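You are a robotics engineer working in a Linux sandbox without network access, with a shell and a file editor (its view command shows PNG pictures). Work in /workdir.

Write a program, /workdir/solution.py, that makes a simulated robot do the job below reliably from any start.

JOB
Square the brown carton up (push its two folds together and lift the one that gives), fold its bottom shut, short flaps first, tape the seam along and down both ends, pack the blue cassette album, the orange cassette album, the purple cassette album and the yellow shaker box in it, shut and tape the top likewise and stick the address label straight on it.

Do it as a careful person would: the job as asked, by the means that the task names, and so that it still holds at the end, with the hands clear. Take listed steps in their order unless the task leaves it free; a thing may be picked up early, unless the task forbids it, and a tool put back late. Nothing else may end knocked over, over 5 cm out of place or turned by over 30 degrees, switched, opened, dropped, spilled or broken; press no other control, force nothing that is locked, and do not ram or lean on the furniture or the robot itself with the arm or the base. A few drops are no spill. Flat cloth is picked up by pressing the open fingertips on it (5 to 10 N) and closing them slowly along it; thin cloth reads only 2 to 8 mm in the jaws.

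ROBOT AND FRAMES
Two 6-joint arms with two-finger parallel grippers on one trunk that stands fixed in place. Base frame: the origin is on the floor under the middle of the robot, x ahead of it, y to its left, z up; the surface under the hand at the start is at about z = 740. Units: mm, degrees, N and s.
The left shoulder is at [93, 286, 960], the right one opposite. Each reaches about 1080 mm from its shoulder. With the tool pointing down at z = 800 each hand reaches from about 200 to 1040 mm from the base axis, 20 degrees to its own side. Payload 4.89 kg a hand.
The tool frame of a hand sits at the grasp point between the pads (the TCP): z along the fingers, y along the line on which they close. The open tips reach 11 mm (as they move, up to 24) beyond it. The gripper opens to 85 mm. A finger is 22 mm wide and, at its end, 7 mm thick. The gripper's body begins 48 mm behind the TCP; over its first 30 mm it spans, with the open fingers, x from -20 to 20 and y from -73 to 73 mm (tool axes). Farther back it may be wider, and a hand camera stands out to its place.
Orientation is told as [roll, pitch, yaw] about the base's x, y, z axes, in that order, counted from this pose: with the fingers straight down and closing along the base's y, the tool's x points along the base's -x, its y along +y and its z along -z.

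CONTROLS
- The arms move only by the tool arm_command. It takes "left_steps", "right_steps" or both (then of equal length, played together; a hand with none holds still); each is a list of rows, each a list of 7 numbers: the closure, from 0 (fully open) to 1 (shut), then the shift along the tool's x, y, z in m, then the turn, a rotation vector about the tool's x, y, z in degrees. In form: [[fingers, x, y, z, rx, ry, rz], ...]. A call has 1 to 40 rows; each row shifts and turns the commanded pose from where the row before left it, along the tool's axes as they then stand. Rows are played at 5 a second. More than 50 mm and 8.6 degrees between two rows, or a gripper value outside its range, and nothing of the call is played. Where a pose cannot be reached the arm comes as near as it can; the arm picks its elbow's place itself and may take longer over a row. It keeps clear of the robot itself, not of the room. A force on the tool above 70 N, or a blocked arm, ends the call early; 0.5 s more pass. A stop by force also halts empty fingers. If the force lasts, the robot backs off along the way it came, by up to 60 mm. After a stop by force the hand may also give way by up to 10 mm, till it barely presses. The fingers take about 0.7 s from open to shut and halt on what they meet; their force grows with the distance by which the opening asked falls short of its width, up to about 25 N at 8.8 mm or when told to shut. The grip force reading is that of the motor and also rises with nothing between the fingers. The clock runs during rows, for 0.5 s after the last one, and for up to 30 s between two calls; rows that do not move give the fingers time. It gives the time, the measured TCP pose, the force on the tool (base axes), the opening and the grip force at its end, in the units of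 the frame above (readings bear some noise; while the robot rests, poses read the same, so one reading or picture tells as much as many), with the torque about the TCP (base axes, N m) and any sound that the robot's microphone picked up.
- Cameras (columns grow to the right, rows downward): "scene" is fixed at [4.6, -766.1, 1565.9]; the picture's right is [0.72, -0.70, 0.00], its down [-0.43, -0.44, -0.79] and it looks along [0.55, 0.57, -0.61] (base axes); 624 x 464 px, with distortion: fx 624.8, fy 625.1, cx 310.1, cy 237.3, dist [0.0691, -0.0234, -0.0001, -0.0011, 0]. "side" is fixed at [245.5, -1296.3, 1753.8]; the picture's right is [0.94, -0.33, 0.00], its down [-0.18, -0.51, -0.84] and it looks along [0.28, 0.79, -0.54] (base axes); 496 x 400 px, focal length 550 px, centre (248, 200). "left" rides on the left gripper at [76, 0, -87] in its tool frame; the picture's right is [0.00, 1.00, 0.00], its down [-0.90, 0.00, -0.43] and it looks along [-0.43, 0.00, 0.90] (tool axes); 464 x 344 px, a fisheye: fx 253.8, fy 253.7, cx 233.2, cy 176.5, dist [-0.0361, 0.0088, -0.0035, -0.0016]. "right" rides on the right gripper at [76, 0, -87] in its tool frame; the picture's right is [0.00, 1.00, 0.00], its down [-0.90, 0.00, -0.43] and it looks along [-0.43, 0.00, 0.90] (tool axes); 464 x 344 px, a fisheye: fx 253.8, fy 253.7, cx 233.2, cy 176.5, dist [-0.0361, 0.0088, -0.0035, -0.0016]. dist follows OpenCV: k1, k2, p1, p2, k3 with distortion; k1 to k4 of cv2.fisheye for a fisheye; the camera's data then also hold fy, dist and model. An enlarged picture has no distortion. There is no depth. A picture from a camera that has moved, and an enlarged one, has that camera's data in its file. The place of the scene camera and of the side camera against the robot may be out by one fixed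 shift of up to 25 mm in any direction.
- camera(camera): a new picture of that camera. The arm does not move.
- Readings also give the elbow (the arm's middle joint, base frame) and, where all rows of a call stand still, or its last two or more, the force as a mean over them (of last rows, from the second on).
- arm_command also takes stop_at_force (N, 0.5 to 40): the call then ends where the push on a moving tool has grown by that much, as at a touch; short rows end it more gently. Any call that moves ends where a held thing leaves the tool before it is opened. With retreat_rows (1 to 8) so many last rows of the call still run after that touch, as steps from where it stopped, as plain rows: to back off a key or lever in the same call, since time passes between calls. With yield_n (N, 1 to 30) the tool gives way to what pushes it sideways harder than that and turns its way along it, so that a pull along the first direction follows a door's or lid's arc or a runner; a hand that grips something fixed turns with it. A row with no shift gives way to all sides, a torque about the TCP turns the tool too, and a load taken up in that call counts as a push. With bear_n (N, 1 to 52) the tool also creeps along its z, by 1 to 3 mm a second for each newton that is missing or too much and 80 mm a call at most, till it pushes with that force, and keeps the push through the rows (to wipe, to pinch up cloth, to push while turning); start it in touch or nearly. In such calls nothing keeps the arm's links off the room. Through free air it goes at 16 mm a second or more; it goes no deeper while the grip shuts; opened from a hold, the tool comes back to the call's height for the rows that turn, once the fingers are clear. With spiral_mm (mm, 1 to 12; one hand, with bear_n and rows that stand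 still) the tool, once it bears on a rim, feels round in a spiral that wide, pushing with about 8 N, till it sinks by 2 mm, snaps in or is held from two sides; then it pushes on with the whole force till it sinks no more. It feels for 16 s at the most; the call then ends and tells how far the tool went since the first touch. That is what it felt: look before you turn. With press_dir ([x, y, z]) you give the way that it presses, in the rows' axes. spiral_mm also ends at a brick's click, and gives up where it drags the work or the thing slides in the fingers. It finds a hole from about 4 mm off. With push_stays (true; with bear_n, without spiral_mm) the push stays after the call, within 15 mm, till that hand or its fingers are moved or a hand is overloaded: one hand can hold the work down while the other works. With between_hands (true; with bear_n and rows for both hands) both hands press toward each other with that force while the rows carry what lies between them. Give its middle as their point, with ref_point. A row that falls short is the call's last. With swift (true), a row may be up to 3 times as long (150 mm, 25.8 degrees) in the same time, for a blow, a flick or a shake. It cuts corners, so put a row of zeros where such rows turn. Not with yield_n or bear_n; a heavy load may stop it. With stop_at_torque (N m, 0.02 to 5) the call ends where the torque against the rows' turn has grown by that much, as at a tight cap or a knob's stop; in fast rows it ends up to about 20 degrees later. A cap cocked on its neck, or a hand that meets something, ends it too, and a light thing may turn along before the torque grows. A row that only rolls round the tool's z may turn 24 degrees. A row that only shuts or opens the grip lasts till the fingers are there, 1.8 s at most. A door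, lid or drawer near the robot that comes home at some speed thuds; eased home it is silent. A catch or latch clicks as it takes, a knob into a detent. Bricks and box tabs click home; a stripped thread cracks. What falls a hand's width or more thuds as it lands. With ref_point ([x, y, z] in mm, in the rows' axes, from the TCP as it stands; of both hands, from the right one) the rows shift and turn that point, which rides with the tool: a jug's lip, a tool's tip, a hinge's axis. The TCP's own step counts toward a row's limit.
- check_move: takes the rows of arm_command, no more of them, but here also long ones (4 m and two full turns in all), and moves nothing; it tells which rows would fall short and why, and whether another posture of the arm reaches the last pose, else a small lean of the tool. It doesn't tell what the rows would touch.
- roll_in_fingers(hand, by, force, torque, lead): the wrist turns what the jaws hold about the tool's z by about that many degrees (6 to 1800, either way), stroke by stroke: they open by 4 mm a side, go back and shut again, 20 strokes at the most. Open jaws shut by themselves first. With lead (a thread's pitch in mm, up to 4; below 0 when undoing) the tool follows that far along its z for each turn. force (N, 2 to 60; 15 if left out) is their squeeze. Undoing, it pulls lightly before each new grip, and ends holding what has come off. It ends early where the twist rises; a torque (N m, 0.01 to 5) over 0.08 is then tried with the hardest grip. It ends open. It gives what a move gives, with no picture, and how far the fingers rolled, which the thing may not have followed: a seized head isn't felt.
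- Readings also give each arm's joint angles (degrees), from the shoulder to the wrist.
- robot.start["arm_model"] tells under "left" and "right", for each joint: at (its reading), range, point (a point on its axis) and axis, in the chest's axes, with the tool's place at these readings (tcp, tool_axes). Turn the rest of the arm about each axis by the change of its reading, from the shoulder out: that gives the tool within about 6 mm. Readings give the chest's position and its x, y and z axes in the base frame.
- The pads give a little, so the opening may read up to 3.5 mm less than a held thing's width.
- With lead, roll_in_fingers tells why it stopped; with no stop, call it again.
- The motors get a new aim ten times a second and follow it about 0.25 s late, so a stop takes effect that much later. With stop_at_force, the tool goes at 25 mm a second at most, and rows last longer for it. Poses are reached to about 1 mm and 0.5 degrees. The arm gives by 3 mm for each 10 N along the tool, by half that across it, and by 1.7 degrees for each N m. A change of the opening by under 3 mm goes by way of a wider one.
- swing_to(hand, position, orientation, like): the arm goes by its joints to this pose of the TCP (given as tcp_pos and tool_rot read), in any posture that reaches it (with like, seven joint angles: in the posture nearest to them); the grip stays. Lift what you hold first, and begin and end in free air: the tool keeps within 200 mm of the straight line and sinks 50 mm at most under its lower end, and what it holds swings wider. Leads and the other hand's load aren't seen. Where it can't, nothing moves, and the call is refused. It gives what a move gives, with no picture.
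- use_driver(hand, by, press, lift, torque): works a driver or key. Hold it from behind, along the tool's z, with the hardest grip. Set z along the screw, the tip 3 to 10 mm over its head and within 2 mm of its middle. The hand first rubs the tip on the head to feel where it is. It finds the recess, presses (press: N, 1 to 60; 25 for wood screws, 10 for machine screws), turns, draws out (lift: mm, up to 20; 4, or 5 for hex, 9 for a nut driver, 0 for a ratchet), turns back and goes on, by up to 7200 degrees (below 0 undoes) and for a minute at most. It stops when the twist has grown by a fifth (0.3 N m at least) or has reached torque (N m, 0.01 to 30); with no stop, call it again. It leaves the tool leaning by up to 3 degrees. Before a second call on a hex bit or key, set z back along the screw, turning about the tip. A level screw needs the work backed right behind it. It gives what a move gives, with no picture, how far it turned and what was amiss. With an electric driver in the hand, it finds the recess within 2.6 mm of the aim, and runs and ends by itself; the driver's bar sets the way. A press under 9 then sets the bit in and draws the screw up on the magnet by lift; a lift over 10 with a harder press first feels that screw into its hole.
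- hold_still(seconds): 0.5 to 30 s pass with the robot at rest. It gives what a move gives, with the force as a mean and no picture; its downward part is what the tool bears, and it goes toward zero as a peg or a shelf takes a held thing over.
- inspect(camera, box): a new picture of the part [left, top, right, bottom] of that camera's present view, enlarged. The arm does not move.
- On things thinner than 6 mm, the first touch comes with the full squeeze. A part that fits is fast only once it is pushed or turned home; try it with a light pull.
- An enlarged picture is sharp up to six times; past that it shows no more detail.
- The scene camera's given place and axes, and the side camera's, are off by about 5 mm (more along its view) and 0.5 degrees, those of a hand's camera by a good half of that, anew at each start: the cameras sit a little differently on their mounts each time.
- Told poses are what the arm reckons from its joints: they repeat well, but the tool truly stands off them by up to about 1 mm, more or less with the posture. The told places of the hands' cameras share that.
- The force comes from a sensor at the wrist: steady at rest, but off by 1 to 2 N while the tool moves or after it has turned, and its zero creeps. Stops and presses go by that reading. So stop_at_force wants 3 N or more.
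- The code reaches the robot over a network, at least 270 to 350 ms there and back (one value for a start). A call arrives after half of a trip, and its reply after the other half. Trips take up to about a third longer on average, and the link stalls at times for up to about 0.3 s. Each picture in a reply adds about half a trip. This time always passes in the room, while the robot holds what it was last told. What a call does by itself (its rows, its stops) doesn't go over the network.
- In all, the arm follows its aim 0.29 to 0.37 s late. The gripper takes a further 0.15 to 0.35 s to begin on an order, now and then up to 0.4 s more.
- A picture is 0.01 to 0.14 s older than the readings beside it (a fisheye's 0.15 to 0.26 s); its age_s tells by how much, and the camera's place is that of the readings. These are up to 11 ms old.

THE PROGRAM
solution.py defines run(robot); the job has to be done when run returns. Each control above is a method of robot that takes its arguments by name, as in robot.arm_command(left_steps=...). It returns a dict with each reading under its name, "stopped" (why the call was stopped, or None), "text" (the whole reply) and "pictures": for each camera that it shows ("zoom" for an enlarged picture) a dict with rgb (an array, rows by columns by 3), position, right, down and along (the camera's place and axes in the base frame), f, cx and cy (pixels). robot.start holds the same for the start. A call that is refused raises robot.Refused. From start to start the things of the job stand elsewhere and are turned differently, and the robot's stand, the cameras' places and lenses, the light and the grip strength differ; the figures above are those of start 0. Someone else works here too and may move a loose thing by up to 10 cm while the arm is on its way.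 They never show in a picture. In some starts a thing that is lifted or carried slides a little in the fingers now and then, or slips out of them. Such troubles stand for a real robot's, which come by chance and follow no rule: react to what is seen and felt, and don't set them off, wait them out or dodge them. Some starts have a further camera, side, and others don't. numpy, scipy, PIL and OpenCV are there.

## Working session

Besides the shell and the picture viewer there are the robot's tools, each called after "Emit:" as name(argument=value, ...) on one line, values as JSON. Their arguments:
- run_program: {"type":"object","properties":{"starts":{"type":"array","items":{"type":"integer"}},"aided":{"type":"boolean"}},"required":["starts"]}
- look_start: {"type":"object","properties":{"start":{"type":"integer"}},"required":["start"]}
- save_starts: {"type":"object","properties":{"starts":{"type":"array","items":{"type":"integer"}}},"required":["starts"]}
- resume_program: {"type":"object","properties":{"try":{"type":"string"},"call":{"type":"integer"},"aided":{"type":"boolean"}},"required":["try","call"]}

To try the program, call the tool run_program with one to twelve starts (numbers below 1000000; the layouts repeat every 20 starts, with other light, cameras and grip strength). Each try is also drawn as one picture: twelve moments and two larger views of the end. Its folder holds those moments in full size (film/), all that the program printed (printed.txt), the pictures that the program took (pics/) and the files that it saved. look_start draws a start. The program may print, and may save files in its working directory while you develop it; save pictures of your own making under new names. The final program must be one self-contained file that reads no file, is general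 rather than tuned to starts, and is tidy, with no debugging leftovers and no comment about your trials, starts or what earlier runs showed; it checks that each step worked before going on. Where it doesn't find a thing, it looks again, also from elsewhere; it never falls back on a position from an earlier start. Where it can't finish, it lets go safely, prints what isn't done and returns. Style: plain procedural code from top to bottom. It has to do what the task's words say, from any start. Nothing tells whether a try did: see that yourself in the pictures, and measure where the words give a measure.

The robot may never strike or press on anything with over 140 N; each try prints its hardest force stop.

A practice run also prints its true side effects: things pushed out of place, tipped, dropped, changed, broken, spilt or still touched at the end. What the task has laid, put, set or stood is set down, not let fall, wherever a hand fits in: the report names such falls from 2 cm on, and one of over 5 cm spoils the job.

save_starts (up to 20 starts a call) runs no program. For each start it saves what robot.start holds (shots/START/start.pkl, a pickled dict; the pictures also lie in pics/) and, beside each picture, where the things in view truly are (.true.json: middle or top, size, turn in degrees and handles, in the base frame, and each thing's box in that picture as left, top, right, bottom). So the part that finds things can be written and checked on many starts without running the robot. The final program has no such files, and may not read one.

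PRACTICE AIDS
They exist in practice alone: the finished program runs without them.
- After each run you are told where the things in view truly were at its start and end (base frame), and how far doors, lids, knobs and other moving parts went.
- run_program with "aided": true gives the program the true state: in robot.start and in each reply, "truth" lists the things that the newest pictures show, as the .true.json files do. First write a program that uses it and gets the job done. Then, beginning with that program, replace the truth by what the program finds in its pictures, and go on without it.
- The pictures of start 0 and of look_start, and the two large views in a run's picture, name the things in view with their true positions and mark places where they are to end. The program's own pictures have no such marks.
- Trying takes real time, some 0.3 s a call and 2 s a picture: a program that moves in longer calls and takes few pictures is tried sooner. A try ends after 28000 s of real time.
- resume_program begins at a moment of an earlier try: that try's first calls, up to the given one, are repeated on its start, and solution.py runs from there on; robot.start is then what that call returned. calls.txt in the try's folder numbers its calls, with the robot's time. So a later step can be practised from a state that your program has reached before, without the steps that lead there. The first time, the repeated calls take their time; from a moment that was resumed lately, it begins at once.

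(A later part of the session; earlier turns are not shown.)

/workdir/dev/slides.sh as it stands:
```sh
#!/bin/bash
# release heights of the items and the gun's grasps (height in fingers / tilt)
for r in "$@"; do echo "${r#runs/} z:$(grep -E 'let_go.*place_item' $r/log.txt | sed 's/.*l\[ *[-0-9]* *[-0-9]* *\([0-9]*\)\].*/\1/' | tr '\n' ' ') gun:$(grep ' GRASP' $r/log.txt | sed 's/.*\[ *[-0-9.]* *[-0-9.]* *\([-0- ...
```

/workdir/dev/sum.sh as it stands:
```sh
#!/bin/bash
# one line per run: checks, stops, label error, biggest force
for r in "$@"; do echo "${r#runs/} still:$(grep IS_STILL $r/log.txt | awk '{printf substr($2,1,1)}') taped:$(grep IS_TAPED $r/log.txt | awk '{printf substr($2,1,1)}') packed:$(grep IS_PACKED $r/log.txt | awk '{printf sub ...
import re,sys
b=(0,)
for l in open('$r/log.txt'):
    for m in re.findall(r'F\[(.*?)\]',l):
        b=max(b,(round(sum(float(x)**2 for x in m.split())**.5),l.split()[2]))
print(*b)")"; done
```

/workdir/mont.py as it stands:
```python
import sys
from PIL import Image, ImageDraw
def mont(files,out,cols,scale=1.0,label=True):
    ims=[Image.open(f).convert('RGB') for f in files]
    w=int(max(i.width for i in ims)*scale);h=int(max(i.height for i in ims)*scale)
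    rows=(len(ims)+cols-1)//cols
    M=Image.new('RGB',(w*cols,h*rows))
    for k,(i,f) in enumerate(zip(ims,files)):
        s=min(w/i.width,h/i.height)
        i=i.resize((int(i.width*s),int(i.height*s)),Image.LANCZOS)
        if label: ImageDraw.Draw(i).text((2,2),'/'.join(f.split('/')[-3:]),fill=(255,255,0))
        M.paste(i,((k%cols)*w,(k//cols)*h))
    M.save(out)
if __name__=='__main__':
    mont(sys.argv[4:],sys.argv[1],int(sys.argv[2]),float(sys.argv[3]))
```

Emit:
run_program(starts=[60,61,63,65,66,68,69,72,73,74])

```text
start 60: the program ran to its end; ended at 932 s after 355 calls; force stops 0; side effects: none; picture: runs/058_start60/film.png
truly, at the start (base frame, mm): brown carton middle [713.0, 32.0, 742.0], turned -109.0 degrees; blue cassette album middle [702.0, 277.0, 780.0], turned -88.0 degrees; brown carton inside top [673.0, 45.0, 821.0], turned -109.0 degrees; orange cassette album middle [776.0, 283.0, 780.0], turned -86.0 degrees; purple cassette album middle [850.0, 289.0, 780.0], turned -84.0 degrees; yellow shaker box middle [625.0, 261.0, 778.0], turned -82.0 degrees; address label middle [624.0, -338.0, 819.0], turned -90.0 degrees; brown carton back bottom flap middle [580.0, -87.0, 751.0], turned to 0.0 degrees (shut 90.0, open 0.0); brown carton right bottom flap middle [571.0, -124.0, 744.0], turned to -0.0 degrees (shut 90.0, open 0.0); brown carton back wall middle [663.0, -115.0, 751.0], turned to 178.0 degrees (shut 90.0, open 0.0); brown carton right wall middle [651.0, -151.0, 744.0], turned to 2.0 degrees (shut 90.0, open 0.0); order tray middle [742.0, 280.0, 746.0], turned -86.0 degrees; brown carton front bottom flap middle [630.0, 60.0, 742.0], turned to 0.0 degrees (shut 90.0, open 0.0); brown carton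 back top flap middle [746.0, -143.0, 751.0], turned to 0.0 degrees (shut 90.0, open 0.0); brown carton right top flap middle [730.0, -178.0, 744.0], turned to -0.0 degrees (shut 90.0, open 0.0); brown carton left bottom flap middle [645.0, 94.0, 748.0], turned to 0.0 degrees (shut 90.0, open 0.0)
truly, at the end (base frame, mm): brown carton middle [593.0, -69.0, 790.0], turned 152.0 degrees; blue cassette album middle [700.0, -47.0, 783.0], turned -118.0 degrees; brown carton inside top [631.0, 1.0, 748.0], turned 152.0 degrees; orange cassette album middle [548.0, 33.0, 783.0], turned -118.0 degrees; purple cassette album middle [605.0, 5.0, 781.0], turned -117.0 degrees; yellow shaker box middle [656.0, -10.0, 780.0], turned -27.0 degrees; address label middle [613.0, -29.0, 841.0], turned -116.0 degrees; label feeder middle [650.0, -338.0, 781.0], turned -90.0 degrees; red tape gun middle [685.0, -484.0, 773.0], turned -1.0 degrees; packing tray middle [709.0, -410.0, 744.0], turned -90.0 degrees; order tray middle [742.0, 280.0, 746.0], turned -86.0 degrees; brown carton right top flap middle [561.0, 38.0, 834.0], turned to 89.7 degrees (shut 90.0, open 0.0)
truly, parts that move: brown carton back bottom flap turns from 90 (shut) to 0 (open) degrees: 0 at the start, -0.8 to 90.3 on the way, 90 at the end; brown carton right bottom flap turns from 90 (shut) to 0 (open) degrees: -0 at the start, -0.1 to 90.4 on the way, 89.7 at the end; brown carton back wall turns from 90 (shut) to 0 (open) degrees: 178 at the start, 59.4 to 178 on the way, 91.1 at the end; brown carton right wall turns from 90 (shut) to 0 (open) degrees: 2 at the start, 2 to 120.6 on the way, 88.9 at the end; brown carton front bottom flap turns from 90 (shut) to 0 (open) degrees: 0 at the start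, -7.3 to 90.3 on the way, 90 at the end; brown carton back top flap turns from 90 (shut) to 0 (open) degrees: 0 at the start, -2.4 to 90.3 on the way, 89.8 at the end; brown carton right top flap turns from 90 (shut) to 0 (open) degrees: -0 at the start, -1.5 to 92.4 on the way, 89.7 at the end; brown carton left bottom flap turns from 90 (shut) to 0 (open) degrees: 0 at the start, 0 to 90.6 on the way, 89.7 at the end
calls 355 clock 931.5

start 61: the program ran to its end; ended at 281 s after 101 calls; force stops 0; side effects: none; picture: runs/058_start61/film.png
truly, at the start (base frame, mm): brown carton middle [501.0, -4.0, 742.0], turned -105.0 degrees; blue cassette album middle [499.0, 251.0, 780.0], turned -78.0 degrees; brown carton inside top [460.0, 7.0, 821.0], turned -105.0 degrees; orange cassette album middle [571.0, 269.0, 780.0], turned -76.0 degrees; purple cassette album middle [642.0, 287.0, 780.0], turned -74.0 degrees; yellow shaker box middle [426.0, 222.0, 778.0], turned -72.0 degrees; address label middle [420.0, -386.0, 819.0], turned -93.0 degrees; brown carton back top flap middle [544.0, -177.0, 751.0], turned to 0.0 degrees (shut 90.0, open 0.0); brown carton back wall middle [460.0, -153.0, 751.0], turned to 178.0 degrees (shut 90.0, open 0.0); red patch plug middle [738.0, 429.0, 751.0], turned -90.0 degrees; red patch plug middle [738.0, 469.0, 751.0], turned -90.0 degrees; green patch plug middle [738.0, 511.0, 751.0], turned -90.0 degrees; brown carton front top flap middle [585.0, -27.0, 742.0], turned to 0.0 degrees (shut 90.0, open 0.0); brown carton back bottom flap middle [375.0, -130.0, 751.0], turned to 0.0 degrees (shut 90.0, open 0.0); brown carton right bottom flap middle [369.0, -168.0, 744.0], turned to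 -0.0 degrees (shut 90.0, open 0.0); green patch plug middle [738.0, 551.0, 751.0], turned -90.0 degrees
truly, at the end (base frame, mm): brown carton middle [506.0, -71.0, 866.0], turned -28.0 degrees; blue cassette album middle [499.0, 251.0, 780.0], turned -78.0 degrees; brown carton inside top [543.0, 0.0, 909.0], turned -28.0 degrees; orange cassette album middle [571.0, 269.0, 780.0], turned -76.0 degrees; purple cassette album middle [642.0, 287.0, 780.0], turned -74.0 degrees; yellow shaker box middle [426.0, 222.0, 778.0], turned -72.0 degrees; address label middle [420.0, -386.0, 819.0], turned -93.0 degrees; label feeder middle [446.0, -388.0, 781.0], turned -93.0 degrees; packing tray middle [501.0, -463.0, 744.0], turned -93.0 degrees; order tray middle [538.0, 261.0, 746.0], turned -76.0 degrees; brown carton front bottom flap middle [521.0, -43.0, 939.0], turned to 51.9 degrees (shut 90.0, open 0.0); brown carton back bottom flap middle [568.0, 41.0, 939.0], turned to 51.2 degrees (shut 90.0, open 0.0); brown carton back wall middle [583.0, 69.0, 866.0], turned to 91.3 degrees (shut 90.0, open 0.0); red patch plug middle [738.0, 429.0, 751.0], turned -90.0 degrees; brown carton left bottom flap middle [476.0, 34.0, 912.0], turned to 88.1 degrees (shut 90.0, open 0.0); red patch plug middle [738.0, 469.0, 751.0], turned -90.0 degrees
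truly, parts that move: brown carton back top flap turns from 90 (shut) to 0 (open) degrees: 0 at the start, 0 to 2.2 on the way, 1.5 at the end; brown carton back wall turns from 90 (shut) to 0 (open) degrees: 178 at the start, 59.8 to 178 on the way, 91.3 at the end; brown carton front top flap turns from 90 (shut) to 0 (open) degrees: 0 at the start, 0 to 2.8 on the way, 2 at the end; brown carton back bottom flap turns from 90 (shut) to 0 (open) degrees: 0 at the start, -0.2 to 90.2 on the way, 51.2 at the end; brown carton right bottom flap turns from 90 (shut) to 0 (open) degrees: -0 at the start, -0.4 to 90 on the way, 88.1 at the end; brown carton left wall turns from 90 (shut) to 0 (open) degrees: 2 at the start, 2 to 120.2 on the way, 88.7 at the end; brown carton left bottom flap turns from 90 (shut) to 0 (open) degrees: 0 at the start, -0.7 to 90.2 on the way, 88.1 at the end; brown carton left top flap turns from 90 (shut) to 0 (open) degrees: 0 at the start, 0 to 0.2 on the way, 0.2 at the end
FAIL after call 96 ['do_job:1359', 'tape:1072', 'tape_seam:1012', 'g:1433', 'see_grasp:916', 'require:98']
Stopped: the tape gun sits askew in the hand. Not done: tape the bottom, pack the four things, fold the top shut, tape the top, stick the label on.
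calls 101 clock 280.6

start 63: the program ran to its end; ended at 961 s after 368 calls; force stops 0; side effects: none; picture: runs/058_start63/film.png
truly, at the start (base frame, mm): brown carton middle [678.0, 125.0, 742.0], turned -92.0 degrees; blue cassette album middle [730.0, 383.0, 780.0], turned -7.0 degrees; brown carton inside top [636.0, 127.0, 821.0], turned -92.0 degrees; orange cassette album middle [736.0, 457.0, 780.0], turned -5.0 degrees; purple cassette album middle [742.0, 531.0, 780.0], turned -3.0 degrees; yellow shaker box middle [733.0, 305.0, 778.0], turned -1.0 degrees; address label middle [616.0, -229.0, 819.0], turned -89.0 degrees; brown carton back bottom flap middle [584.0, -26.0, 751.0], turned to 0.0 degrees (shut 90.0, open 0.0); brown carton right bottom flap middle [586.0, -63.0, 744.0], turned to -0.0 degrees (shut 90.0, open 0.0); label feeder middle [642.0, -228.0, 781.0], turned -89.0 degrees; brown carton back wall middle [671.0, -29.0, 751.0], turned to 178.0 degrees (shut 90.0, open 0.0); brown carton right wall middle [670.0, -67.0, 744.0], turned to 2.0 degrees (shut 90.0, open 0.0); brown carton right top flap middle [753.0, -70.0, 744.0], turned to -0.0 degrees (shut 90.0, open 0.0); brown carton back top flap middle [759.0, -33.0, 751.0], turned to 0.0 degrees (shut 90.0, open 0.0); brown carton front bottom flap middle [590.0, 129.0, 742.0], turned to 0.0 degrees (shut 90.0, open 0.0); order tray middle [733.0, 423.0, 746.0], turned -5.0 degrees
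truly, at the end (base frame, mm): brown carton middle [595.0, -18.0, 790.0], turned 152.0 degrees; blue cassette album middle [705.0, 4.0, 783.0], turned -118.0 degrees; brown carton inside top [632.0, 52.0, 748.0], turned 152.0 degrees; orange cassette album middle [554.0, 81.0, 783.0], turned -116.0 degrees; purple cassette album middle [609.0, 52.0, 781.0], turned -118.0 degrees; yellow shaker box middle [660.0, 37.0, 780.0], turned 62.0 degrees; address label middle [614.0, 17.0, 840.0], turned -118.0 degrees; label feeder middle [642.0, -228.0, 781.0], turned -89.0 degrees; red tape gun middle [698.0, -363.0, 773.0], turned 1.0 degrees; packing tray middle [703.0, -299.0, 744.0], turned -89.0 degrees; brown carton right top flap middle [563.0, 88.0, 834.0], turned to 89.7 degrees (shut 90.0, open 0.0); order tray middle [733.0, 423.0, 746.0], turned -5.0 degrees; brown carton right wall middle [528.0, 106.0, 790.0], turned to 90.1 degrees (shut 90.0, open 0.0); brown carton back top flap middle [651.0, 87.0, 838.0], turned to 89.7 degrees (shut 90.0, open 0.0); brown carton back wall middle [669.0, 122.0, 790.0], turned to 89.9 degrees (shut 90.0, open 0.0)
truly, parts that move: brown carton back bottom flap turns from 90 (shut) to 0 (open) degrees: 0 at the start, -1.5 to 90.3 on the way, 90 at the end; brown carton right bottom flap turns from 90 (shut) to 0 (open) degrees: -0 at the start, -1.6 to 90.7 on the way, 89.7 at the end; brown carton back wall turns from 90 (shut) to 0 (open) degrees: 178 at the start, 59.3 to 178 on the way, 89.9 at the end; brown carton right wall turns from 90 (shut) to 0 (open) degrees: 2 at the start, 2 to 120.7 on the way, 90.1 at the end; brown carton right top flap turns from 90 (shut) to 0 (open) degrees: -0 at the start, -0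 to 90.5 on the way, 89.7 at the end; brown carton back top flap turns from 90 (shut) to 0 (open) degrees: 0 at the start, -1.2 to 90.3 on the way, 89.7 at the end; brown carton front bottom flap turns from 90 (shut) to 0 (open) degrees: 0 at the start, -6.4 to 90.3 on the way, 90 at the end; brown carton left bottom flap turns from 90 (shut) to 0 (open) degrees: 0 at the start, 0 to 90.8 on the way, 89.7 at the end
calls 368 clock 961.0

start 65: the program ran to its end; ended at 950 s after 361 calls; force stops 0; side effects: none; picture: runs/058_start65/film.png
truly, at the start (base frame, mm): brown carton middle [625.0, 129.0, 742.0], turned -100.0 degrees; blue cassette album middle [619.0, 421.0, 780.0], turned 14.0 degrees; brown carton inside top [584.0, 136.0, 821.0], turned -100.0 degrees; orange cassette album middle [599.0, 492.0, 780.0], turned 16.0 degrees; purple cassette album middle [579.0, 563.0, 780.0], turned 18.0 degrees; yellow shaker box middle [651.0, 349.0, 778.0], turned 20.0 degrees; address label middle [552.0, -242.0, 819.0], turned -89.0 degrees; order tray middle [608.0, 460.0, 746.0], turned 16.0 degrees; brown carton back bottom flap middle [513.0, -9.0, 751.0], turned to 0.0 degrees (shut 90.0, open 0.0); brown carton back wall middle [600.0, -24.0, 751.0], turned to 178.0 degrees (shut 90.0, open 0.0); brown carton front bottom flap middle [539.0, 143.0, 742.0], turned to 0.0 degrees (shut 90.0, open 0.0); brown carton left bottom flap middle [549.0, 180.0, 748.0], turned to 0.0 degrees (shut 90.0, open 0.0); brown carton left wall middle [632.0, 166.0, 748.0], turned to 2.0 degrees (shut 90.0, open 0.0); brown carton back top flap middle [686.0, -39.0, 751.0], turned to 0.0 degrees (shut 90.0, open 0.0); label feeder middle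 [578.0, -242.0, 781.0], turned -89.0 degrees; brown carton front top flap middle [712.0, 114.0, 742.0], turned to 0.0 degrees (shut 90.0, open 0.0)
truly, at the end (base frame, mm): brown carton middle [598.0, -20.0, 790.0], turned 152.0 degrees; blue cassette album middle [703.0, 0.0, 783.0], turned 62.0 degrees; brown carton inside top [635.0, 50.0, 748.0], turned 152.0 degrees; orange cassette album middle [553.0, 82.0, 783.0], turned 62.0 degrees; purple cassette album middle [611.0, 53.0, 781.0], turned 63.0 degrees; yellow shaker box middle [660.0, 37.0, 780.0], turned 63.0 degrees; address label middle [616.0, 21.0, 840.0], turned -118.0 degrees; red tape gun middle [630.0, -380.0, 773.0], turned 0.0 degrees; label feeder middle [578.0, -242.0, 781.0], turned -89.0 degrees; order tray middle [608.0, 460.0, 746.0], turned 16.0 degrees; packing tray middle [638.0, -313.0, 744.0], turned -89.0 degrees; brown carton right top flap middle [566.0, 89.0, 834.0], turned to 89.7 degrees (shut 90.0, open 0.0); brown carton right wall middle [530.0, 107.0, 790.0], turned to 88.0 degrees (shut 90.0, open 0.0); brown carton back top flap middle [650.0, 88.0, 838.0], turned to 89.7 degrees (shut 90.0, open 0.0); brown carton back wall middle [669.0, 122.0, 790.0], turned to 92.0 degrees (shut 90.0, open 0.0)
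truly, parts that move: brown carton back bottom flap turns from 90 (shut) to 0 (open) degrees: 0 at the start, -0.5 to 90.1 on the way, 90 at the end; brown carton back wall turns from 90 (shut) to 0 (open) degrees: 178 at the start, 59.5 to 178 on the way, 92 at the end; brown carton front bottom flap turns from 90 (shut) to 0 (open) degrees: 0 at the start, -7.1 to 90.3 on the way, 90 at the end; brown carton left bottom flap turns from 90 (shut) to 0 (open) degrees: 0 at the start, -0.7 to 90 on the way, 89.7 at the end; brown carton left wall turns from 90 (shut) to 0 (open) degrees: 2 at the start, 2 to 120.5 on the way, 88 at the end; brown carton back top flap turns from 90 (shut) to 0 (open) degrees: 0 at the start, -2.5 to 90.3 on the way, 89.7 at the end; brown carton front top flap turns from 90 (shut) to 0 (open) degrees: 0 at the start, -0.3 to 90.3 on the way, 89.8 at the end; brown carton left top flap turns from 90 (shut) to 0 (open) degrees: 0 at the start, -1.7 to 90.6 on the way, 89.7 at the end
calls 361 clock 950.1

start 66: the program ran to its end; ended at 993 s after 368 calls; force stops 0; side effects: none; picture: runs/058_start66/film.png
truly, at the start (base frame, mm): brown carton middle [620.0, 26.0, 742.0], turned -82.0 degrees; blue cassette album middle [678.0, 311.0, 780.0], turned 106.0 degrees; brown carton inside top [578.0, 19.0, 821.0], turned -82.0 degrees; orange cassette album middle [608.0, 289.0, 780.0], turned 108.0 degrees; purple cassette album middle [537.0, 266.0, 780.0], turned 110.0 degrees; yellow shaker box middle [750.0, 344.0, 778.0], turned 112.0 degrees; address label middle [572.0, -324.0, 819.0], turned -88.0 degrees; order tray middle [640.0, 299.0, 746.0], turned 108.0 degrees; brown carton back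 bottom flap middle [556.0, -140.0, 751.0], turned to 0.0 degrees (shut 90.0, open 0.0); label feeder middle [598.0, -323.0, 781.0], turned -88.0 degrees; brown carton back wall middle [642.0, -128.0, 751.0], turned to 178.0 degrees (shut 90.0, open 0.0); brown carton back top flap middle [729.0, -115.0, 751.0], turned to 0.0 degrees (shut 90.0, open 0.0); brown carton front bottom flap middle [533.0, 13.0, 742.0], turned to 0.0 degrees (shut 90.0, open 0.0); brown carton left bottom flap middle [531.0, 51.0, 748.0], turned to 0.0 degrees (shut 90.0, open 0.0); brown carton left wall middle [614.0, 63.0, 748.0], turned to 2.0 degrees (shut 90.0, open 0.0); packing tray middle [659.0, -392.0, 744.0], turned -88.0 degrees
truly, at the end (base frame, mm): brown carton middle [596.0, -70.0, 790.0], turned 152.0 degrees; blue cassette album middle [701.0, -46.0, 783.0], turned 62.0 degrees; brown carton inside top [633.0, 1.0, 748.0], turned 152.0 degrees; orange cassette album middle [552.0, 30.0, 783.0], turned 64.0 degrees; purple cassette album middle [608.0, 4.0, 781.0], turned 64.0 degrees; yellow shaker box middle [658.0, -11.0, 780.0], turned 154.0 degrees; address label middle [616.0, -33.0, 840.0], turned -117.0 degrees; label feeder middle [599.0, -322.0, 781.0], turned -88.0 degrees; red tape gun middle [655.0, -457.0, 773.0], turned 2.0 degrees; packing tray middle [660.0, -392.0, 744.0], turned -88.0 degrees; order tray middle [640.0, 299.0, 746.0], turned 108.0 degrees; brown carton right top flap middle [563.0, 38.0, 834.0], turned to 89.7 degrees (shut 90.0, open 0.0)
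truly, parts that move: brown carton back bottom flap turns from 90 (shut) to 0 (open) degrees: 0 at the start, -1.5 to 90.3 on the way, 90 at the end; brown carton back wall turns from 90 (shut) to 0 (open) degrees: 178 at the start, 59.7 to 178 on the way, 91.6 at the end; brown carton back top flap turns from 90 (shut) to 0 (open) degrees: 0 at the start, -2.4 to 90.3 on the way, 89.7 at the end; brown carton front bottom flap turns from 90 (shut) to 0 (open) degrees: 0 at the start, -6.1 to 90.3 on the way, 90 at the end; brown carton left bottom flap turns from 90 (shut) to 0 (open) degrees: 0 at the start, -0.7 to 90.5 on the way, 89.7 at the end; brown carton left wall turns from 90 (shut) to 0 (open) degrees: 2 at the start, 2 to 120.3 on the way, 88.4 at the end; brown carton left top flap turns from 90 (shut) to 0 (open) degrees: 0 at the start, 0 to 90.6 on the way, 89.7 at the end; brown carton front top flap turns from 90 (shut) to 0 (open) degrees: 0 at the start, 0 to 90.3 on the way, 89.8 at the end
calls 368 clock 992.5

start 68: the program ran to its end; ended at 943 s after 359 calls; force stops 0; side effects: none; picture: runs/058_start68/film.png
truly, at the start (base frame, mm): brown carton middle [469.0, 172.0, 742.0], turned -86.0 degrees; blue cassette album middle [559.0, 432.0, 780.0], turned 64.0 degrees; brown carton inside top [427.0, 169.0, 821.0], turned -86.0 degrees; orange cassette album middle [491.0, 462.0, 780.0], turned 66.0 degrees; purple cassette album middle [423.0, 492.0, 780.0], turned 68.0 degrees; yellow shaker box middle [634.0, 410.0, 778.0], turned 70.0 degrees; address label middle [407.0, -173.0, 819.0], turned -90.0 degrees; brown carton back top flap middle [568.0, 25.0, 751.0], turned to 0.0 degrees (shut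 90.0, open 0.0); brown carton back wall middle [481.0, 18.0, 751.0], turned to 178.0 degrees (shut 90.0, open 0.0); carton leaflet middle [810.0, 68.0, 873.0], turned -85.0 degrees; brown carton back bottom flap middle [393.0, 11.0, 751.0], turned to 0.0 degrees (shut 90.0, open 0.0); brown carton front top flap middle [556.0, 179.0, 742.0], turned to 0.0 degrees (shut 90.0, open 0.0); label feeder middle [433.0, -173.0, 781.0], turned -90.0 degrees; brown carton left top flap middle [549.0, 216.0, 748.0], turned to 0.0 degrees (shut 90.0, open 0.0); brown carton left wall middle [466.0, 210.0, 748.0], turned to 2.0 degrees (shut 90.0, open 0.0); order tray middle [522.0, 448.0, 746.0], turned 66.0 degrees
truly, at the end (base frame, mm): brown carton middle [513.0, 2.0, 790.0], turned 152.0 degrees; blue cassette album middle [619.0, 25.0, 783.0], turned 63.0 degrees; brown carton inside top [550.0, 72.0, 748.0], turned 152.0 degrees; orange cassette album middle [464.0, 107.0, 783.0], turned 63.0 degrees; purple cassette album middle [525.0, 75.0, 781.0], turned 64.0 degrees; yellow shaker box middle [575.0, 59.0, 780.0], turned 154.0 degrees; address label middle [532.0, 40.0, 840.0], turned -117.0 degrees; red tape gun middle [477.0, -305.0, 773.0], turned 6.0 degrees; order tray middle [522.0, 448.0, 746.0], turned 66.0 degrees; packing tray middle [493.0, -244.0, 744.0], turned -90.0 degrees; brown carton back top flap middle [563.0, 111.0, 838.0], turned to 89.8 degrees (shut 90.0, open 0.0); brown carton right top flap middle [480.0, 112.0, 834.0], turned to 89.7 degrees (shut 90.0, open 0.0); label feeder middle [433.0, -173.0, 781.0], turned -90.0 degrees; brown carton back wall middle [582.0, 146.0, 790.0], turned to 92.4 degrees (shut 90.0, open 0.0); purple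 patch plug middle [738.0, -429.0, 751.0], turned -90.0 degrees; purple patch plug middle [738.0, -470.0, 751.0], turned -90.0 degrees
truly, parts that move: brown carton back top flap turns from 90 (shut) to 0 (open) degrees: 0 at the start, -1.1 to 90.3 on the way, 89.8 at the end; brown carton back wall turns from 90 (shut) to 0 (open) degrees: 178 at the start, 59.7 to 178 on the way, 92.4 at the end; brown carton back bottom flap turns from 90 (shut) to 0 (open) degrees: 0 at the start, -0.6 to 90.1 on the way, 90 at the end; brown carton front top flap turns from 90 (shut) to 0 (open) degrees: 0 at the start, -0.1 to 90.3 on the way, 89.8 at the end; brown carton left top flap turns from 90 (shut) to 0 (open) degrees: 0 at the start, -1.5 to 90.6 on the way, 89.7 at the end; brown carton left wall turns from 90 (shut) to 0 (open) degrees: 2 at the start, 2 to 120.3 on the way, 87.6 at the end; brown carton right wall turns from 90 (shut) to 0 (open) degrees: 2 at the start, 2 to 91 on the way, 87.6 at the end; brown carton right top flap turns from 90 (shut) to 0 (open) degrees: -0 at the start, -2.1 to 90.7 on the way, 89.7 at the end
calls 359 clock 942.5

start 69: the program ran to its end; ended at 904 s after 345 calls; force stops 0; side effects: none; picture: runs/058_start69/film.png
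truly, at the start (base frame, mm): brown carton middle [561.0, 153.0, 742.0], turned -88.0 degrees; blue cassette album middle [673.0, 403.0, 780.0], turned -78.0 degrees; brown carton inside top [519.0, 152.0, 821.0], turned -88.0 degrees; orange cassette album middle [745.0, 420.0, 780.0], turned -76.0 degrees; purple cassette album middle [817.0, 438.0, 780.0], turned -74.0 degrees; yellow shaker box middle [600.0, 374.0, 778.0], turned -72.0 degrees; address label middle [469.0, -247.0, 819.0], turned -95.0 degrees; brown carton right top flap middle [653.0, -35.0, 744.0], turned to -0.0 degrees (shut 90.0, open 0.0); brown carton right wall middle [569.0, -39.0, 744.0], turned to 2.0 degrees (shut 90.0, open 0.0); brown carton back top flap middle [655.0, 2.0, 751.0], turned to 0.0 degrees (shut 90.0, open 0.0); brown carton back wall middle [568.0, -1.0, 751.0], turned to 178.0 degrees (shut 90.0, open 0.0); brown carton right bottom flap middle [486.0, -43.0, 744.0], turned to -0.0 degrees (shut 90.0, open 0.0); brown carton back bottom flap middle [480.0, -5.0, 751.0], turned to 0.0 degrees (shut 90.0, open 0.0); label feeder middle [495.0, -249.0, 781.0], turned -95.0 degrees; carton leaflet middle [869.0, 3.0, 873.0], turned -90.0 degrees; order tray middle [712.0, 412.0, 746.0], turned -76.0 degrees
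truly, at the end (base frame, mm): brown carton middle [523.0, -19.0, 790.0], turned 153.0 degrees; blue cassette album middle [627.0, 4.0, 783.0], turned -117.0 degrees; brown carton inside top [559.0, 51.0, 748.0], turned 153.0 degrees; orange cassette album middle [476.0, 85.0, 783.0], turned -116.0 degrees; purple cassette album middle [533.0, 54.0, 781.0], turned -116.0 degrees; address label middle [540.0, 19.0, 840.0], turned -119.0 degrees; red tape gun middle [528.0, -390.0, 773.0], turned -6.0 degrees; label feeder middle [495.0, -249.0, 781.0], turned -95.0 degrees; packing tray middle [547.0, -326.0, 744.0], turned -95.0 degrees; order tray middle [712.0, 412.0, 746.0], turned -76.0 degrees; brown carton back top flap middle [572.0, 90.0, 838.0], turned to 90.0 degrees (shut 90.0, open 0.0); brown carton right top flap middle [488.0, 90.0, 834.0], turned to 89.7 degrees (shut 90.0, open 0.0); brown carton back wall middle [590.0, 125.0, 790.0], turned to 92.5 degrees (shut 90.0, open 0.0); brown carton right wall middle [453.0, 106.0, 790.0], turned to 87.5 degrees (shut 90.0, open 0.0); purple patch plug middle [788.0, -479.0, 751.0], turned -90.0 degrees
truly, parts that move: brown carton right top flap turns from 90 (shut) to 0 (open) degrees: -0 at the start, -1.2 to 91.4 on the way, 89.7 at the end; brown carton right wall turns from 90 (shut) to 0 (open) degrees: 2 at the start, 2 to 120.5 on the way, 87.5 at the end; brown carton back top flap turns from 90 (shut) to 0 (open) degrees: 0 at the start, -1.3 to 90.3 on the way, 90 at the end; brown carton back wall turns from 90 (shut) to 0 (open) degrees: 178 at the start, 59.5 to 178 on the way, 92.5 at the end; brown carton right bottom flap turns from 90 (shut) to 0 (open) degrees: -0 at the start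, -0.5 to 90 on the way, 89.7 at the end; brown carton back bottom flap turns from 90 (shut) to 0 (open) degrees: 0 at the start, -0.4 to 90.1 on the way, 90 at the end; brown carton left top flap turns from 90 (shut) to 0 (open) degrees: 0 at the start, -1.3 to 90.7 on the way, 89.7 at the end; brown carton left wall turns from 90 (shut) to 0 (open) degrees: 2 at the start, 2 to 120.5 on the way, 87.5 at the end
calls 345 clock 903.8

start 72: the program ran to its end; ended at 983 s after 384 calls; force stops 0; side effects: none; picture: runs/058_start72/film.png
truly, at the start (base frame, mm): brown carton middle [614.0, 19.0, 742.0], turned -99.0 degrees; blue cassette album middle [600.0, 306.0, 780.0], turned -89.0 degrees; brown carton inside top [573.0, 25.0, 821.0], turned -99.0 degrees; orange cassette album middle [674.0, 310.0, 780.0], turned -87.0 degrees; purple cassette album middle [748.0, 314.0, 780.0], turned -85.0 degrees; yellow shaker box middle [523.0, 292.0, 778.0], turned -83.0 degrees; address label middle [507.0, -328.0, 819.0], turned -92.0 degrees; order tray middle [640.0, 308.0, 746.0], turned -87.0 degrees; brown carton back wall middle [589.0, -134.0, 751.0], turned to 178.0 degrees (shut 90.0, open 0.0); brown carton back top flap middle [676.0, -148.0, 751.0], turned to 0.0 degrees (shut 90.0, open 0.0); brown carton right wall middle [583.0, -172.0, 744.0], turned to 2.0 degrees (shut 90.0, open 0.0); brown carton right top flap middle [666.0, -185.0, 744.0], turned to -0.0 degrees (shut 90.0, open 0.0); label feeder middle [533.0, -328.0, 781.0], turned -92.0 degrees; brown carton back bottom flap middle [503.0, -120.0, 751.0], turned to 0.0 degrees (shut 90.0, open 0.0); brown carton right bottom flap middle [501.0, -158.0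, 744.0], turned to -0.0 degrees (shut 90.0, open 0.0); red patch plug middle [838.0, 479.0, 751.0], turned -90.0 degrees
truly, at the end (base frame, mm): brown carton middle [568.0, -69.0, 790.0], turned 152.0 degrees; blue cassette album middle [673.0, -48.0, 783.0], turned -118.0 degrees; brown carton inside top [606.0, 1.0, 748.0], turned 152.0 degrees; orange cassette album middle [522.0, 34.0, 783.0], turned -117.0 degrees; purple cassette album middle [580.0, 4.0, 781.0], turned -117.0 degrees; yellow shaker box middle [631.0, -10.0, 780.0], turned -27.0 degrees; address label middle [587.0, -31.0, 840.0], turned -118.0 degrees; label feeder middle [533.0, -328.0, 781.0], turned -92.0 degrees; red tape gun middle [574.0, -468.0, 773.0], turned -3.0 degrees; packing tray middle [590.0, -402.0, 744.0], turned -92.0 degrees; order tray middle [640.0, 308.0, 746.0], turned -87.0 degrees; brown carton right top flap middle [536.0, 39.0, 834.0], turned to 89.7 degrees (shut 90.0, open 0.0); brown carton front top flap middle [587.0, -34.0, 838.0], turned to 89.7 degrees (shut 90.0, open 0.0)
truly, parts that move: brown carton back wall turns from 90 (shut) to 0 (open) degrees: 178 at the start, 59.6 to 178 on the way, 92 at the end; brown carton back top flap turns from 90 (shut) to 0 (open) degrees: 0 at the start, -2 to 90.3 on the way, 89.8 at the end; brown carton right wall turns from 90 (shut) to 0 (open) degrees: 2 at the start, 2 to 120.4 on the way, 88 at the end; brown carton right top flap turns from 90 (shut) to 0 (open) degrees: -0 at the start, -1.6 to 91.6 on the way, 89.7 at the end; brown carton back bottom flap turns from 90 (shut) to 0 (open) degrees: 0 at the start, -1 to 90.2 on the way, 90 at the end; brown carton right bottom flap turns from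 90 (shut) to 0 (open) degrees: -0 at the start, -1.5 to 90.1 on the way, 89.7 at the end; brown carton left wall turns from 90 (shut) to 0 (open) degrees: 2 at the start, 2 to 120.4 on the way, 88 at the end; brown carton left top flap turns from 90 (shut) to 0 (open) degrees: 0 at the start, -0.7 to 90.8 on the way, 89.7 at the end
calls 384 clock 983.0

start 73: the program ran to its end; ended at 905 s after 346 calls; force stops 0; side effects: none; picture: runs/058_start73/film.png
truly, at the start (base frame, mm): brown carton middle [515.0, 160.0, 742.0], turned -90.0 degrees; blue cassette album middle [474.0, 419.0, 780.0], turned -97.0 degrees; brown carton inside top [473.0, 160.0, 821.0], turned -90.0 degrees; orange cassette album middle [548.0, 412.0, 780.0], turned -95.0 degrees; purple cassette album middle [622.0, 406.0, 780.0], turned -93.0 degrees; yellow shaker box middle [396.0, 415.0, 778.0], turned -91.0 degrees; address label middle [432.0, -219.0, 819.0], turned -93.0 degrees; brown carton back top flap middle [603.0, 5.0, 751.0], turned to 0.0 degrees (shut 90.0, open 0.0); brown carton back wall middle [516.0, 5.0, 751.0], turned to 178.0 degrees (shut 90.0, open 0.0); brown carton right top flap middle [600.0, -32.0, 744.0], turned to -0.0 degrees (shut 90.0, open 0.0); brown carton right wall middle [516.0, -33.0, 744.0], turned to 2.0 degrees (shut 90.0, open 0.0); brown carton back bottom flap middle [428.0, 5.0, 751.0], turned to 0.0 degrees (shut 90.0, open 0.0); brown carton front top flap middle [603.0, 160.0, 742.0], turned to 0.0 degrees (shut 90.0, open 0.0); carton leaflet middle [821.0, -9.0, 873.0], turned -88.0 degrees; brown carton left top flap middle [599.0, 198.0, 748.0], turned to 0.0 degrees (shut 90.0, open 0.0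); brown carton left wall middle [515.0, 197.0, 748.0], turned to 2.0 degrees (shut 90.0, open 0.0)
truly, at the end (base frame, mm): brown carton middle [514.0, 1.0, 790.0], turned 152.0 degrees; blue cassette album middle [618.0, 20.0, 783.0], turned -119.0 degrees; brown carton inside top [551.0, 71.0, 748.0], turned 152.0 degrees; orange cassette album middle [471.0, 103.0, 783.0], turned -118.0 degrees; purple cassette album middle [527.0, 71.0, 781.0], turned -117.0 degrees; yellow shaker box middle [577.0, 56.0, 780.0], turned -27.0 degrees; address label middle [533.0, 40.0, 841.0], turned -118.0 degrees; red tape gun middle [501.0, -363.0, 773.0], turned -4.0 degrees; order tray middle [514.0, 415.0, 746.0], turned -95.0 degrees; packing tray middle [513.0, -295.0, 744.0], turned -93.0 degrees; label feeder middle [458.0, -220.0, 781.0], turned -93.0 degrees; brown carton back top flap middle [568.0, 107.0, 838.0], turned to 89.8 degrees (shut 90.0, open 0.0); brown carton right top flap middle [482.0, 108.0, 834.0], turned to 89.7 degrees (shut 90.0, open 0.0); brown carton back wall middle [586.0, 142.0, 790.0], turned to 90.9 degrees (shut 90.0, open 0.0); brown carton right wall middle [447.0, 126.0, 790.0], turned to 89.1 degrees (shut 90.0, open 0.0); purple patch plug middle [738.0, -479.0, 751.0], turned -90.0 degrees
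truly, parts that move: brown carton back top flap turns from 90 (shut) to 0 (open) degrees: 0 at the start, -0.7 to 90.3 on the way, 89.8 at the end; brown carton back wall turns from 90 (shut) to 0 (open) degrees: 178 at the start, 59.4 to 178 on the way, 90.9 at the end; brown carton right top flap turns from 90 (shut) to 0 (open) degrees: -0 at the start, -0.2 to 91.2 on the way, 89.7 at the end; brown carton right wall turns from 90 (shut) to 0 (open) degrees: 2 at the start, 2 to 120.6 on the way, 89.1 at the end; brown carton back bottom flap turns from 90 (shut) to 0 (open) degrees: 0 at the start, 0 to 90.3 on the way, 90 at the end; brown carton front top flap turns from 90 (shut) to 0 (open) degrees: 0 at the start, -0.8 to 90.3 on the way, 89.8 at the end; brown carton left top flap turns from 90 (shut) to 0 (open) degrees: 0 at the start, -0.7 to 90.9 on the way, 89.7 at the end; brown carton left wall turns from 90 (shut) to 0 (open) degrees: 2 at the start, 2 to 120.6 on the way, 89.1 at the end
calls 346 clock 904.6

start 74: the program ran to its end; ended at 1010 s after 372 calls; force stops 0; side effects: none; picture: runs/058_start74/film.png
truly, at the start (base frame, mm): brown carton middle [691.0, 15.0, 742.0], turned -89.0 degrees; blue cassette album middle [710.0, 399.0, 780.0], turned 149.0 degrees; brown carton inside top [648.0, 14.0, 821.0], turned -89.0 degrees; orange cassette album middle [675.0, 334.0, 780.0], turned 151.0 degrees; purple cassette album middle [639.0, 269.0, 780.0], turned 153.0 degrees; yellow shaker box middle [739.0, 472.0, 778.0], turned 155.0 degrees; address label middle [614.0, -344.0, 819.0], turned -90.0 degrees; brown carton back bottom flap middle [606.0, -142.0, 751.0], turned to 0.0 degrees (shut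 90.0, open 0.0); brown carton front bottom flap middle [603.0, 13.0, 742.0], turned to 0.0 degrees (shut 90.0, open 0.0); brown carton right bottom flap middle [611.0, -179.0, 744.0], turned to -0.0 degrees (shut 90.0, open 0.0); brown carton left bottom flap middle [606.0, 51.0, 748.0], turned to 0.0 degrees (shut 90.0, open 0.0); brown carton back wall middle [694.0, -140.0, 751.0], turned to 178.0 degrees (shut 90.0, open 0.0); brown carton right wall middle [695.0, -178.0, 744.0], turned to 2.0 degrees (shut 90.0, open 0.0); brown carton left wall middle [690.0, 53.0, 748.0], turned to 2.0 degrees (shut 90.0, open 0.0); brown carton back top flap middle [781.0, -138.0, 751.0], turned to 0.0 degrees (shut 90.0, open 0.0); brown carton front top flap middle [778.0, 17.0, 742.0], turned to 0.0 degrees (shut 90.0, open 0.0)
truly, at the end (base frame, mm): brown carton middle [598.0, -70.0, 790.0], turned 152.0 degrees; blue cassette album middle [704.0, -47.0, 783.0], turned 62.0 degrees; brown carton inside top [635.0, 1.0, 748.0], turned 152.0 degrees; orange cassette album middle [555.0, 33.0, 783.0], turned 63.0 degrees; purple cassette album middle [612.0, 3.0, 781.0], turned 63.0 degrees; yellow shaker box middle [662.0, -12.0, 780.0], turned -117.0 degrees; address label middle [620.0, -31.0, 843.0], turned -120.0 degrees; label feeder middle [640.0, -344.0, 781.0], turned -90.0 degrees; red tape gun middle [685.0, -481.0, 773.0], turned -1.0 degrees; order tray middle [691.0, 364.0, 746.0], turned 151.0 degrees; packing tray middle [699.0, -416.0, 744.0], turned -90.0 degrees; brown carton right top flap middle [565.0, 38.0, 834.0], turned to 89.6 degrees (shut 90.0, open 0.0)
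truly, parts that move: brown carton back bottom flap turns from 90 (shut) to 0 (open) degrees: 0 at the start, -0.5 to 90 on the way, 90 at the end; brown carton front bottom flap turns from 90 (shut) to 0 (open) degrees: 0 at the start, -6.2 to 90.3 on the way, 90 at the end; brown carton right bottom flap turns from 90 (shut) to 0 (open) degrees: -0 at the start, -0.3 to 90 on the way, 89.7 at the end; brown carton left bottom flap turns from 90 (shut) to 0 (open) degrees: 0 at the start, -0.8 to 90 on the way, 89.7 at the end; brown carton back wall turns from 90 (shut) to 0 (open) degrees: 178 at the start, 59.6 to 178 on the way, 91.4 at the end; brown carton right wall turns from 90 (shut) to 0 (open) degrees: 2 at the start, 2 to 120.4 on the way, 88.6 at the end; brown carton left wall turns from 90 (shut) to 0 (open) degrees: 2 at the start, 2 to 120.4 on the way, 88.6 at the end; brown carton back top flap turns from 90 (shut) to 0 (open) degrees: 0 at the start, -1.7 to 90.3 on the way, 86.5 at the end
calls 372 clock 1009.6
```

```bash
cd /workdir; dev/sum.sh runs/058_*; dev/slides.sh runs/058_* | cut -c1-200; cut -c1-200 runs/058_start61/log.txt | tail -32; ls runs/058_start61/pics | tail -5
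```

```text
058_start60 still:TTTTTTFT taped:TT packed:TTTT none: left:95@steady:997<tape_seam:1020,263@steady:997<tape_seam:1020,  ok [612.6 -28.2] 153.9 s0.38 q1.00   maxF:31 open_carton:684<square_up:707
058_start61 still:T taped: packed: none: left:100@clear_hands:271,  maxF:30 open_carton:684<square_up:707
058_start63 still:TTTTTTT taped:TT packed:TTTT none: left:118@steady:997<tape_seam:1020,282@steady:997<tape_seam:1020,  ok [614.4  16.4] 152.6 s0.44 q1.00   maxF:32 open_carton:684<square_up:707
058_start65 still:TTTTFTTFT taped:TT packed:TTTT none: left:94@steady:997<tape_seam:1020,272@steady:997<tape_seam:1020,  ok [617.3  21.4] 152.1 s0.32 q1.00   maxF:31 open_carton:684<square_up:707
058_start66 still:TTTTTTT taped:TT packed:TTTT none: left:118@steady:997<tape_seam:1020,284@steady:997<tape_seam:1020,  ok [615.8 -33. ] 153.4 s0.46 q1.00   maxF:27 open_carton:684<square_up:707
058_start68 still:TTTTTTFT taped:TT packed:TTTT none: left:107@steady:997<tape_seam:1020,270@steady:997<tape_seam:1020,  ok [531.2  39.6] 152.6 s0.51 q1.00   maxF:33 open_carton:684<square_up:707
058_start69 still:TTTTTTT taped:TT packed:TTTT none: left:  ok [540.7  19. ] 151.4 s0.46 q1.00   maxF:30 open_carton:684<square_up:707
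058_start72 still:TTTTFTTT taped:TT packed:TTTT none:purplealbum, left:120@steady:997<tape_seam:1020,301@steady:997<tape_seam:1020,  ok [586.6 -30.5] 151.8 s0.51 q1.00   maxF:32 open_carton:684<square_up:707
058_start73 still:TTTTTTT taped:TT packed:TTTT none:purplealbum, left:94@steady:997<tape_seam:1020,262@steady:997<tape_seam:1020,  ok [532.4  39.7] 151.9 s0.52 q1.00   maxF:34 open_carton:684<square_up:707
058_start74 still:TTTTTTTFT taped:TT packed:TTTT none: left:110@steady:997<tape_seam:1020,  ok [621.6 -31.7] 150.2 s0.45 q1.00   maxF:28 open_carton:684<square_up:707
058_start60 z:820 819 816 811  gun:-1/40 -2/40 -1/40 -2/40 1/46 1/42 0/43 -0/43 -0/43 1/44 
058_start61 z: gun:
058_start63 z:819 825 815 810  gun:0/31 -2/32 -2/32 -1/32 -0/36 1/30 -3/32 -2/32 -1/31 1/31 
058_start65 z:818 819 817 810  gun:1/30 -1/32 -0/32 1/30 2/32 3/30 1/32 1/32 2/31 4/32 
058_start66 z:820 825 817 811  gun:-0/32 -2/33 -1/32 1/31 2/33 -0/31 -3/32 -2/32 -0/31 1/32 
058_start68 z:819 818 815 810  gun:1/25 -0/27 -2/28 1/25 -2/40 -0/32 -2/34 -4/36 -1/33 -3/41 
058_start69 z:818 819 816 812  gun:-1/44 -1/44 -1/44 -2/44 -1/44 -1/43 -1/43 -1/44 -2/44 -1/43 
058_start72 z:819 819 816 811  gun:1/32 -0/33 -0/33 2/31 3/37 1/32 -1/33 0/33 2/32 3/38 
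058_start73 z:826 819 817 816  gun:-1/32 -3/33 -4/34 -4/33 -4/40 -2/36 -4/37 -6/38 -4/37 -2/39 
058_start74 z:819 819 816 811  gun:1/44 1/44 0/44 0/44 -0/44 30/30 31/30 1/44 0/44 0/44 -0/44 3/48 
73 187s fold_flaps:838<shut:874 l[460  16 938] F[-0.5 -1.7  5.8] o0.0 g19 r[536 -23 926] F[ 1.6 -2.5  3.3] o85.1 g0
74 192s fold_flaps:844<shut:874 l[601  97 992] F[ 1.2 -2.2  0.1] o84.7 g0
75 196s fold_flaps:847<shut:874 l[565  26 931] F[-0.2 -4.4  8.4] o85.5 g1
76 199s fold_flaps:850<shut:874 r[ 535 -119  993] F[ 0.5 -0.4 -0.6] o85.1 g0
77 203s fold_flaps:851<shut:874 r[572 -46 930] F[2.3 3.  8.6] o85.5 g0
78 208s hold_seam:819<fold_flaps:852 l[481  33 991] F[ 1.1 -3.9  1.3] o84.7 g0
79 210s hold_seam:820<fold_flaps:852 l[482  33 984] F[ 0.7 -4.2  1.5] o84.7 g0
80 212s hold_seam:822<fold_flaps:852 l[483  33 930] F[ 2.8 -4.1 12.6] o87.0 g3
81 213s press:280<hold_seam:823 l[483  33 930] F[ 0.9 -5.1 14.2] o87.0 g3
82 215s fold_flaps:853<shut:874 r[ 548  -93 1035] F[ 0.3 -0.6 -0.7] o85.1 g0
83 222s find:533<find_carton:556 r[ 526  -49 1083] F[ 1.  -2.   2.7] o85.1 g0
85 pic right find:533<find_carton:556
   LOC shut bottom ok [555.7  -6.7] 152.7 s0.62 q0.72  
== after call 85 line 1359 ['tape:1068']
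86 230s find:533<grasp_gun:933 r[ 393 -594  989] F[ 0.9 -1.3  3.4] o85.1 g0
88 pic right find:533<grasp_gun:933
   LOC tape gun ok [ 396.3 -539.7] -3.5 s0.69 q1.00  
89 238s grasp_gun:935<tape:1068 r[ 446 -543  825] F[ 1.4 -2.1  3.6] o55.1 g0
90 pic right is_still_there:549<grasp_gun:936
   IS_STILL_THERE True
91 242s grasp_gun:936<tape:1068 r[ 446 -543  775] F[0.  0.1 0.5] o55.1 g0
92 244s take:249<grasp_gun:937 r[ 446 -543  775] F[-0.4  0.   1.2] o21.8 g29
93 246s lift_gun:945<tape:1071 r[ 446 -543  835] F[-0.2  0.1 -4.4] o21.8 g29
94 249s lift_gun:946<tape:1071 r[ 446 -543 1055] F[ 0.3 -0.2 -4.7] o21.8 g29
95 258s tape_seam:1011<tape:1072 r[ 714  -91 1174] F[-0.8  0.6 -8.3] o21.8 g28
96 pic right see_grasp:893<tape_seam:1012
== after call 96 line 1382 ['clear_hands:268']
97 270s clear_hands:268 r[714 -93 909] F[ 0.2  0.4 -1.6] o21.8 g28 stopped in row 28 (right hand): the force on the tool changed by as much as was asked; the commanded pose now lies on the row's line,
98 272s let_go:259<clear_hands:270 l[482  33 933] F[-0.3 -3.5 10.1] o87.3 g4
99 274s let_go:259<clear_hands:270 r[713 -93 910] F[1.  0.1 0.7] o51.4 g0
100 275s clear_hands:271 l[482  33 971] F[ 0.3 -4.2  1.4] o84.7 g0 r[714 -91 959] F[ 0.4 -0.2  0.9] o51.4 g0 stopped in row 4 (left hand): the held thing left the tool; the commanded pose is now the m
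101 281s clear_hands:271 l[ 520  400 1091] F[ 0.7 -4.6  0.8] o84.7 g0 r[ 520 -400 1089] F[0.3 1.1 2.3] o85.1 g0
113_right.png
115_right.json
115_right.png
123_right.json
123_right.png
```

```bash
cd /workdir; ls runs/058_start61/pics/*.png | tail -4; ls runs/058_start61/film | tail -5; python3 mont.py /tmp/m.png 3 1.2 runs/058_start61/pics/113_right.png runs/058_start61/pics/115_right.png runs/058_start61/pics/123_right.png
```

```text
runs/058_start61/pics/109_right.png
runs/058_start61/pics/113_right.png
runs/058_start61/pics/115_right.png
runs/058_start61/pics/123_right.png
07_152s.png
08_182s.png
09_215s.png
10_244s.png
11_281s.png
```

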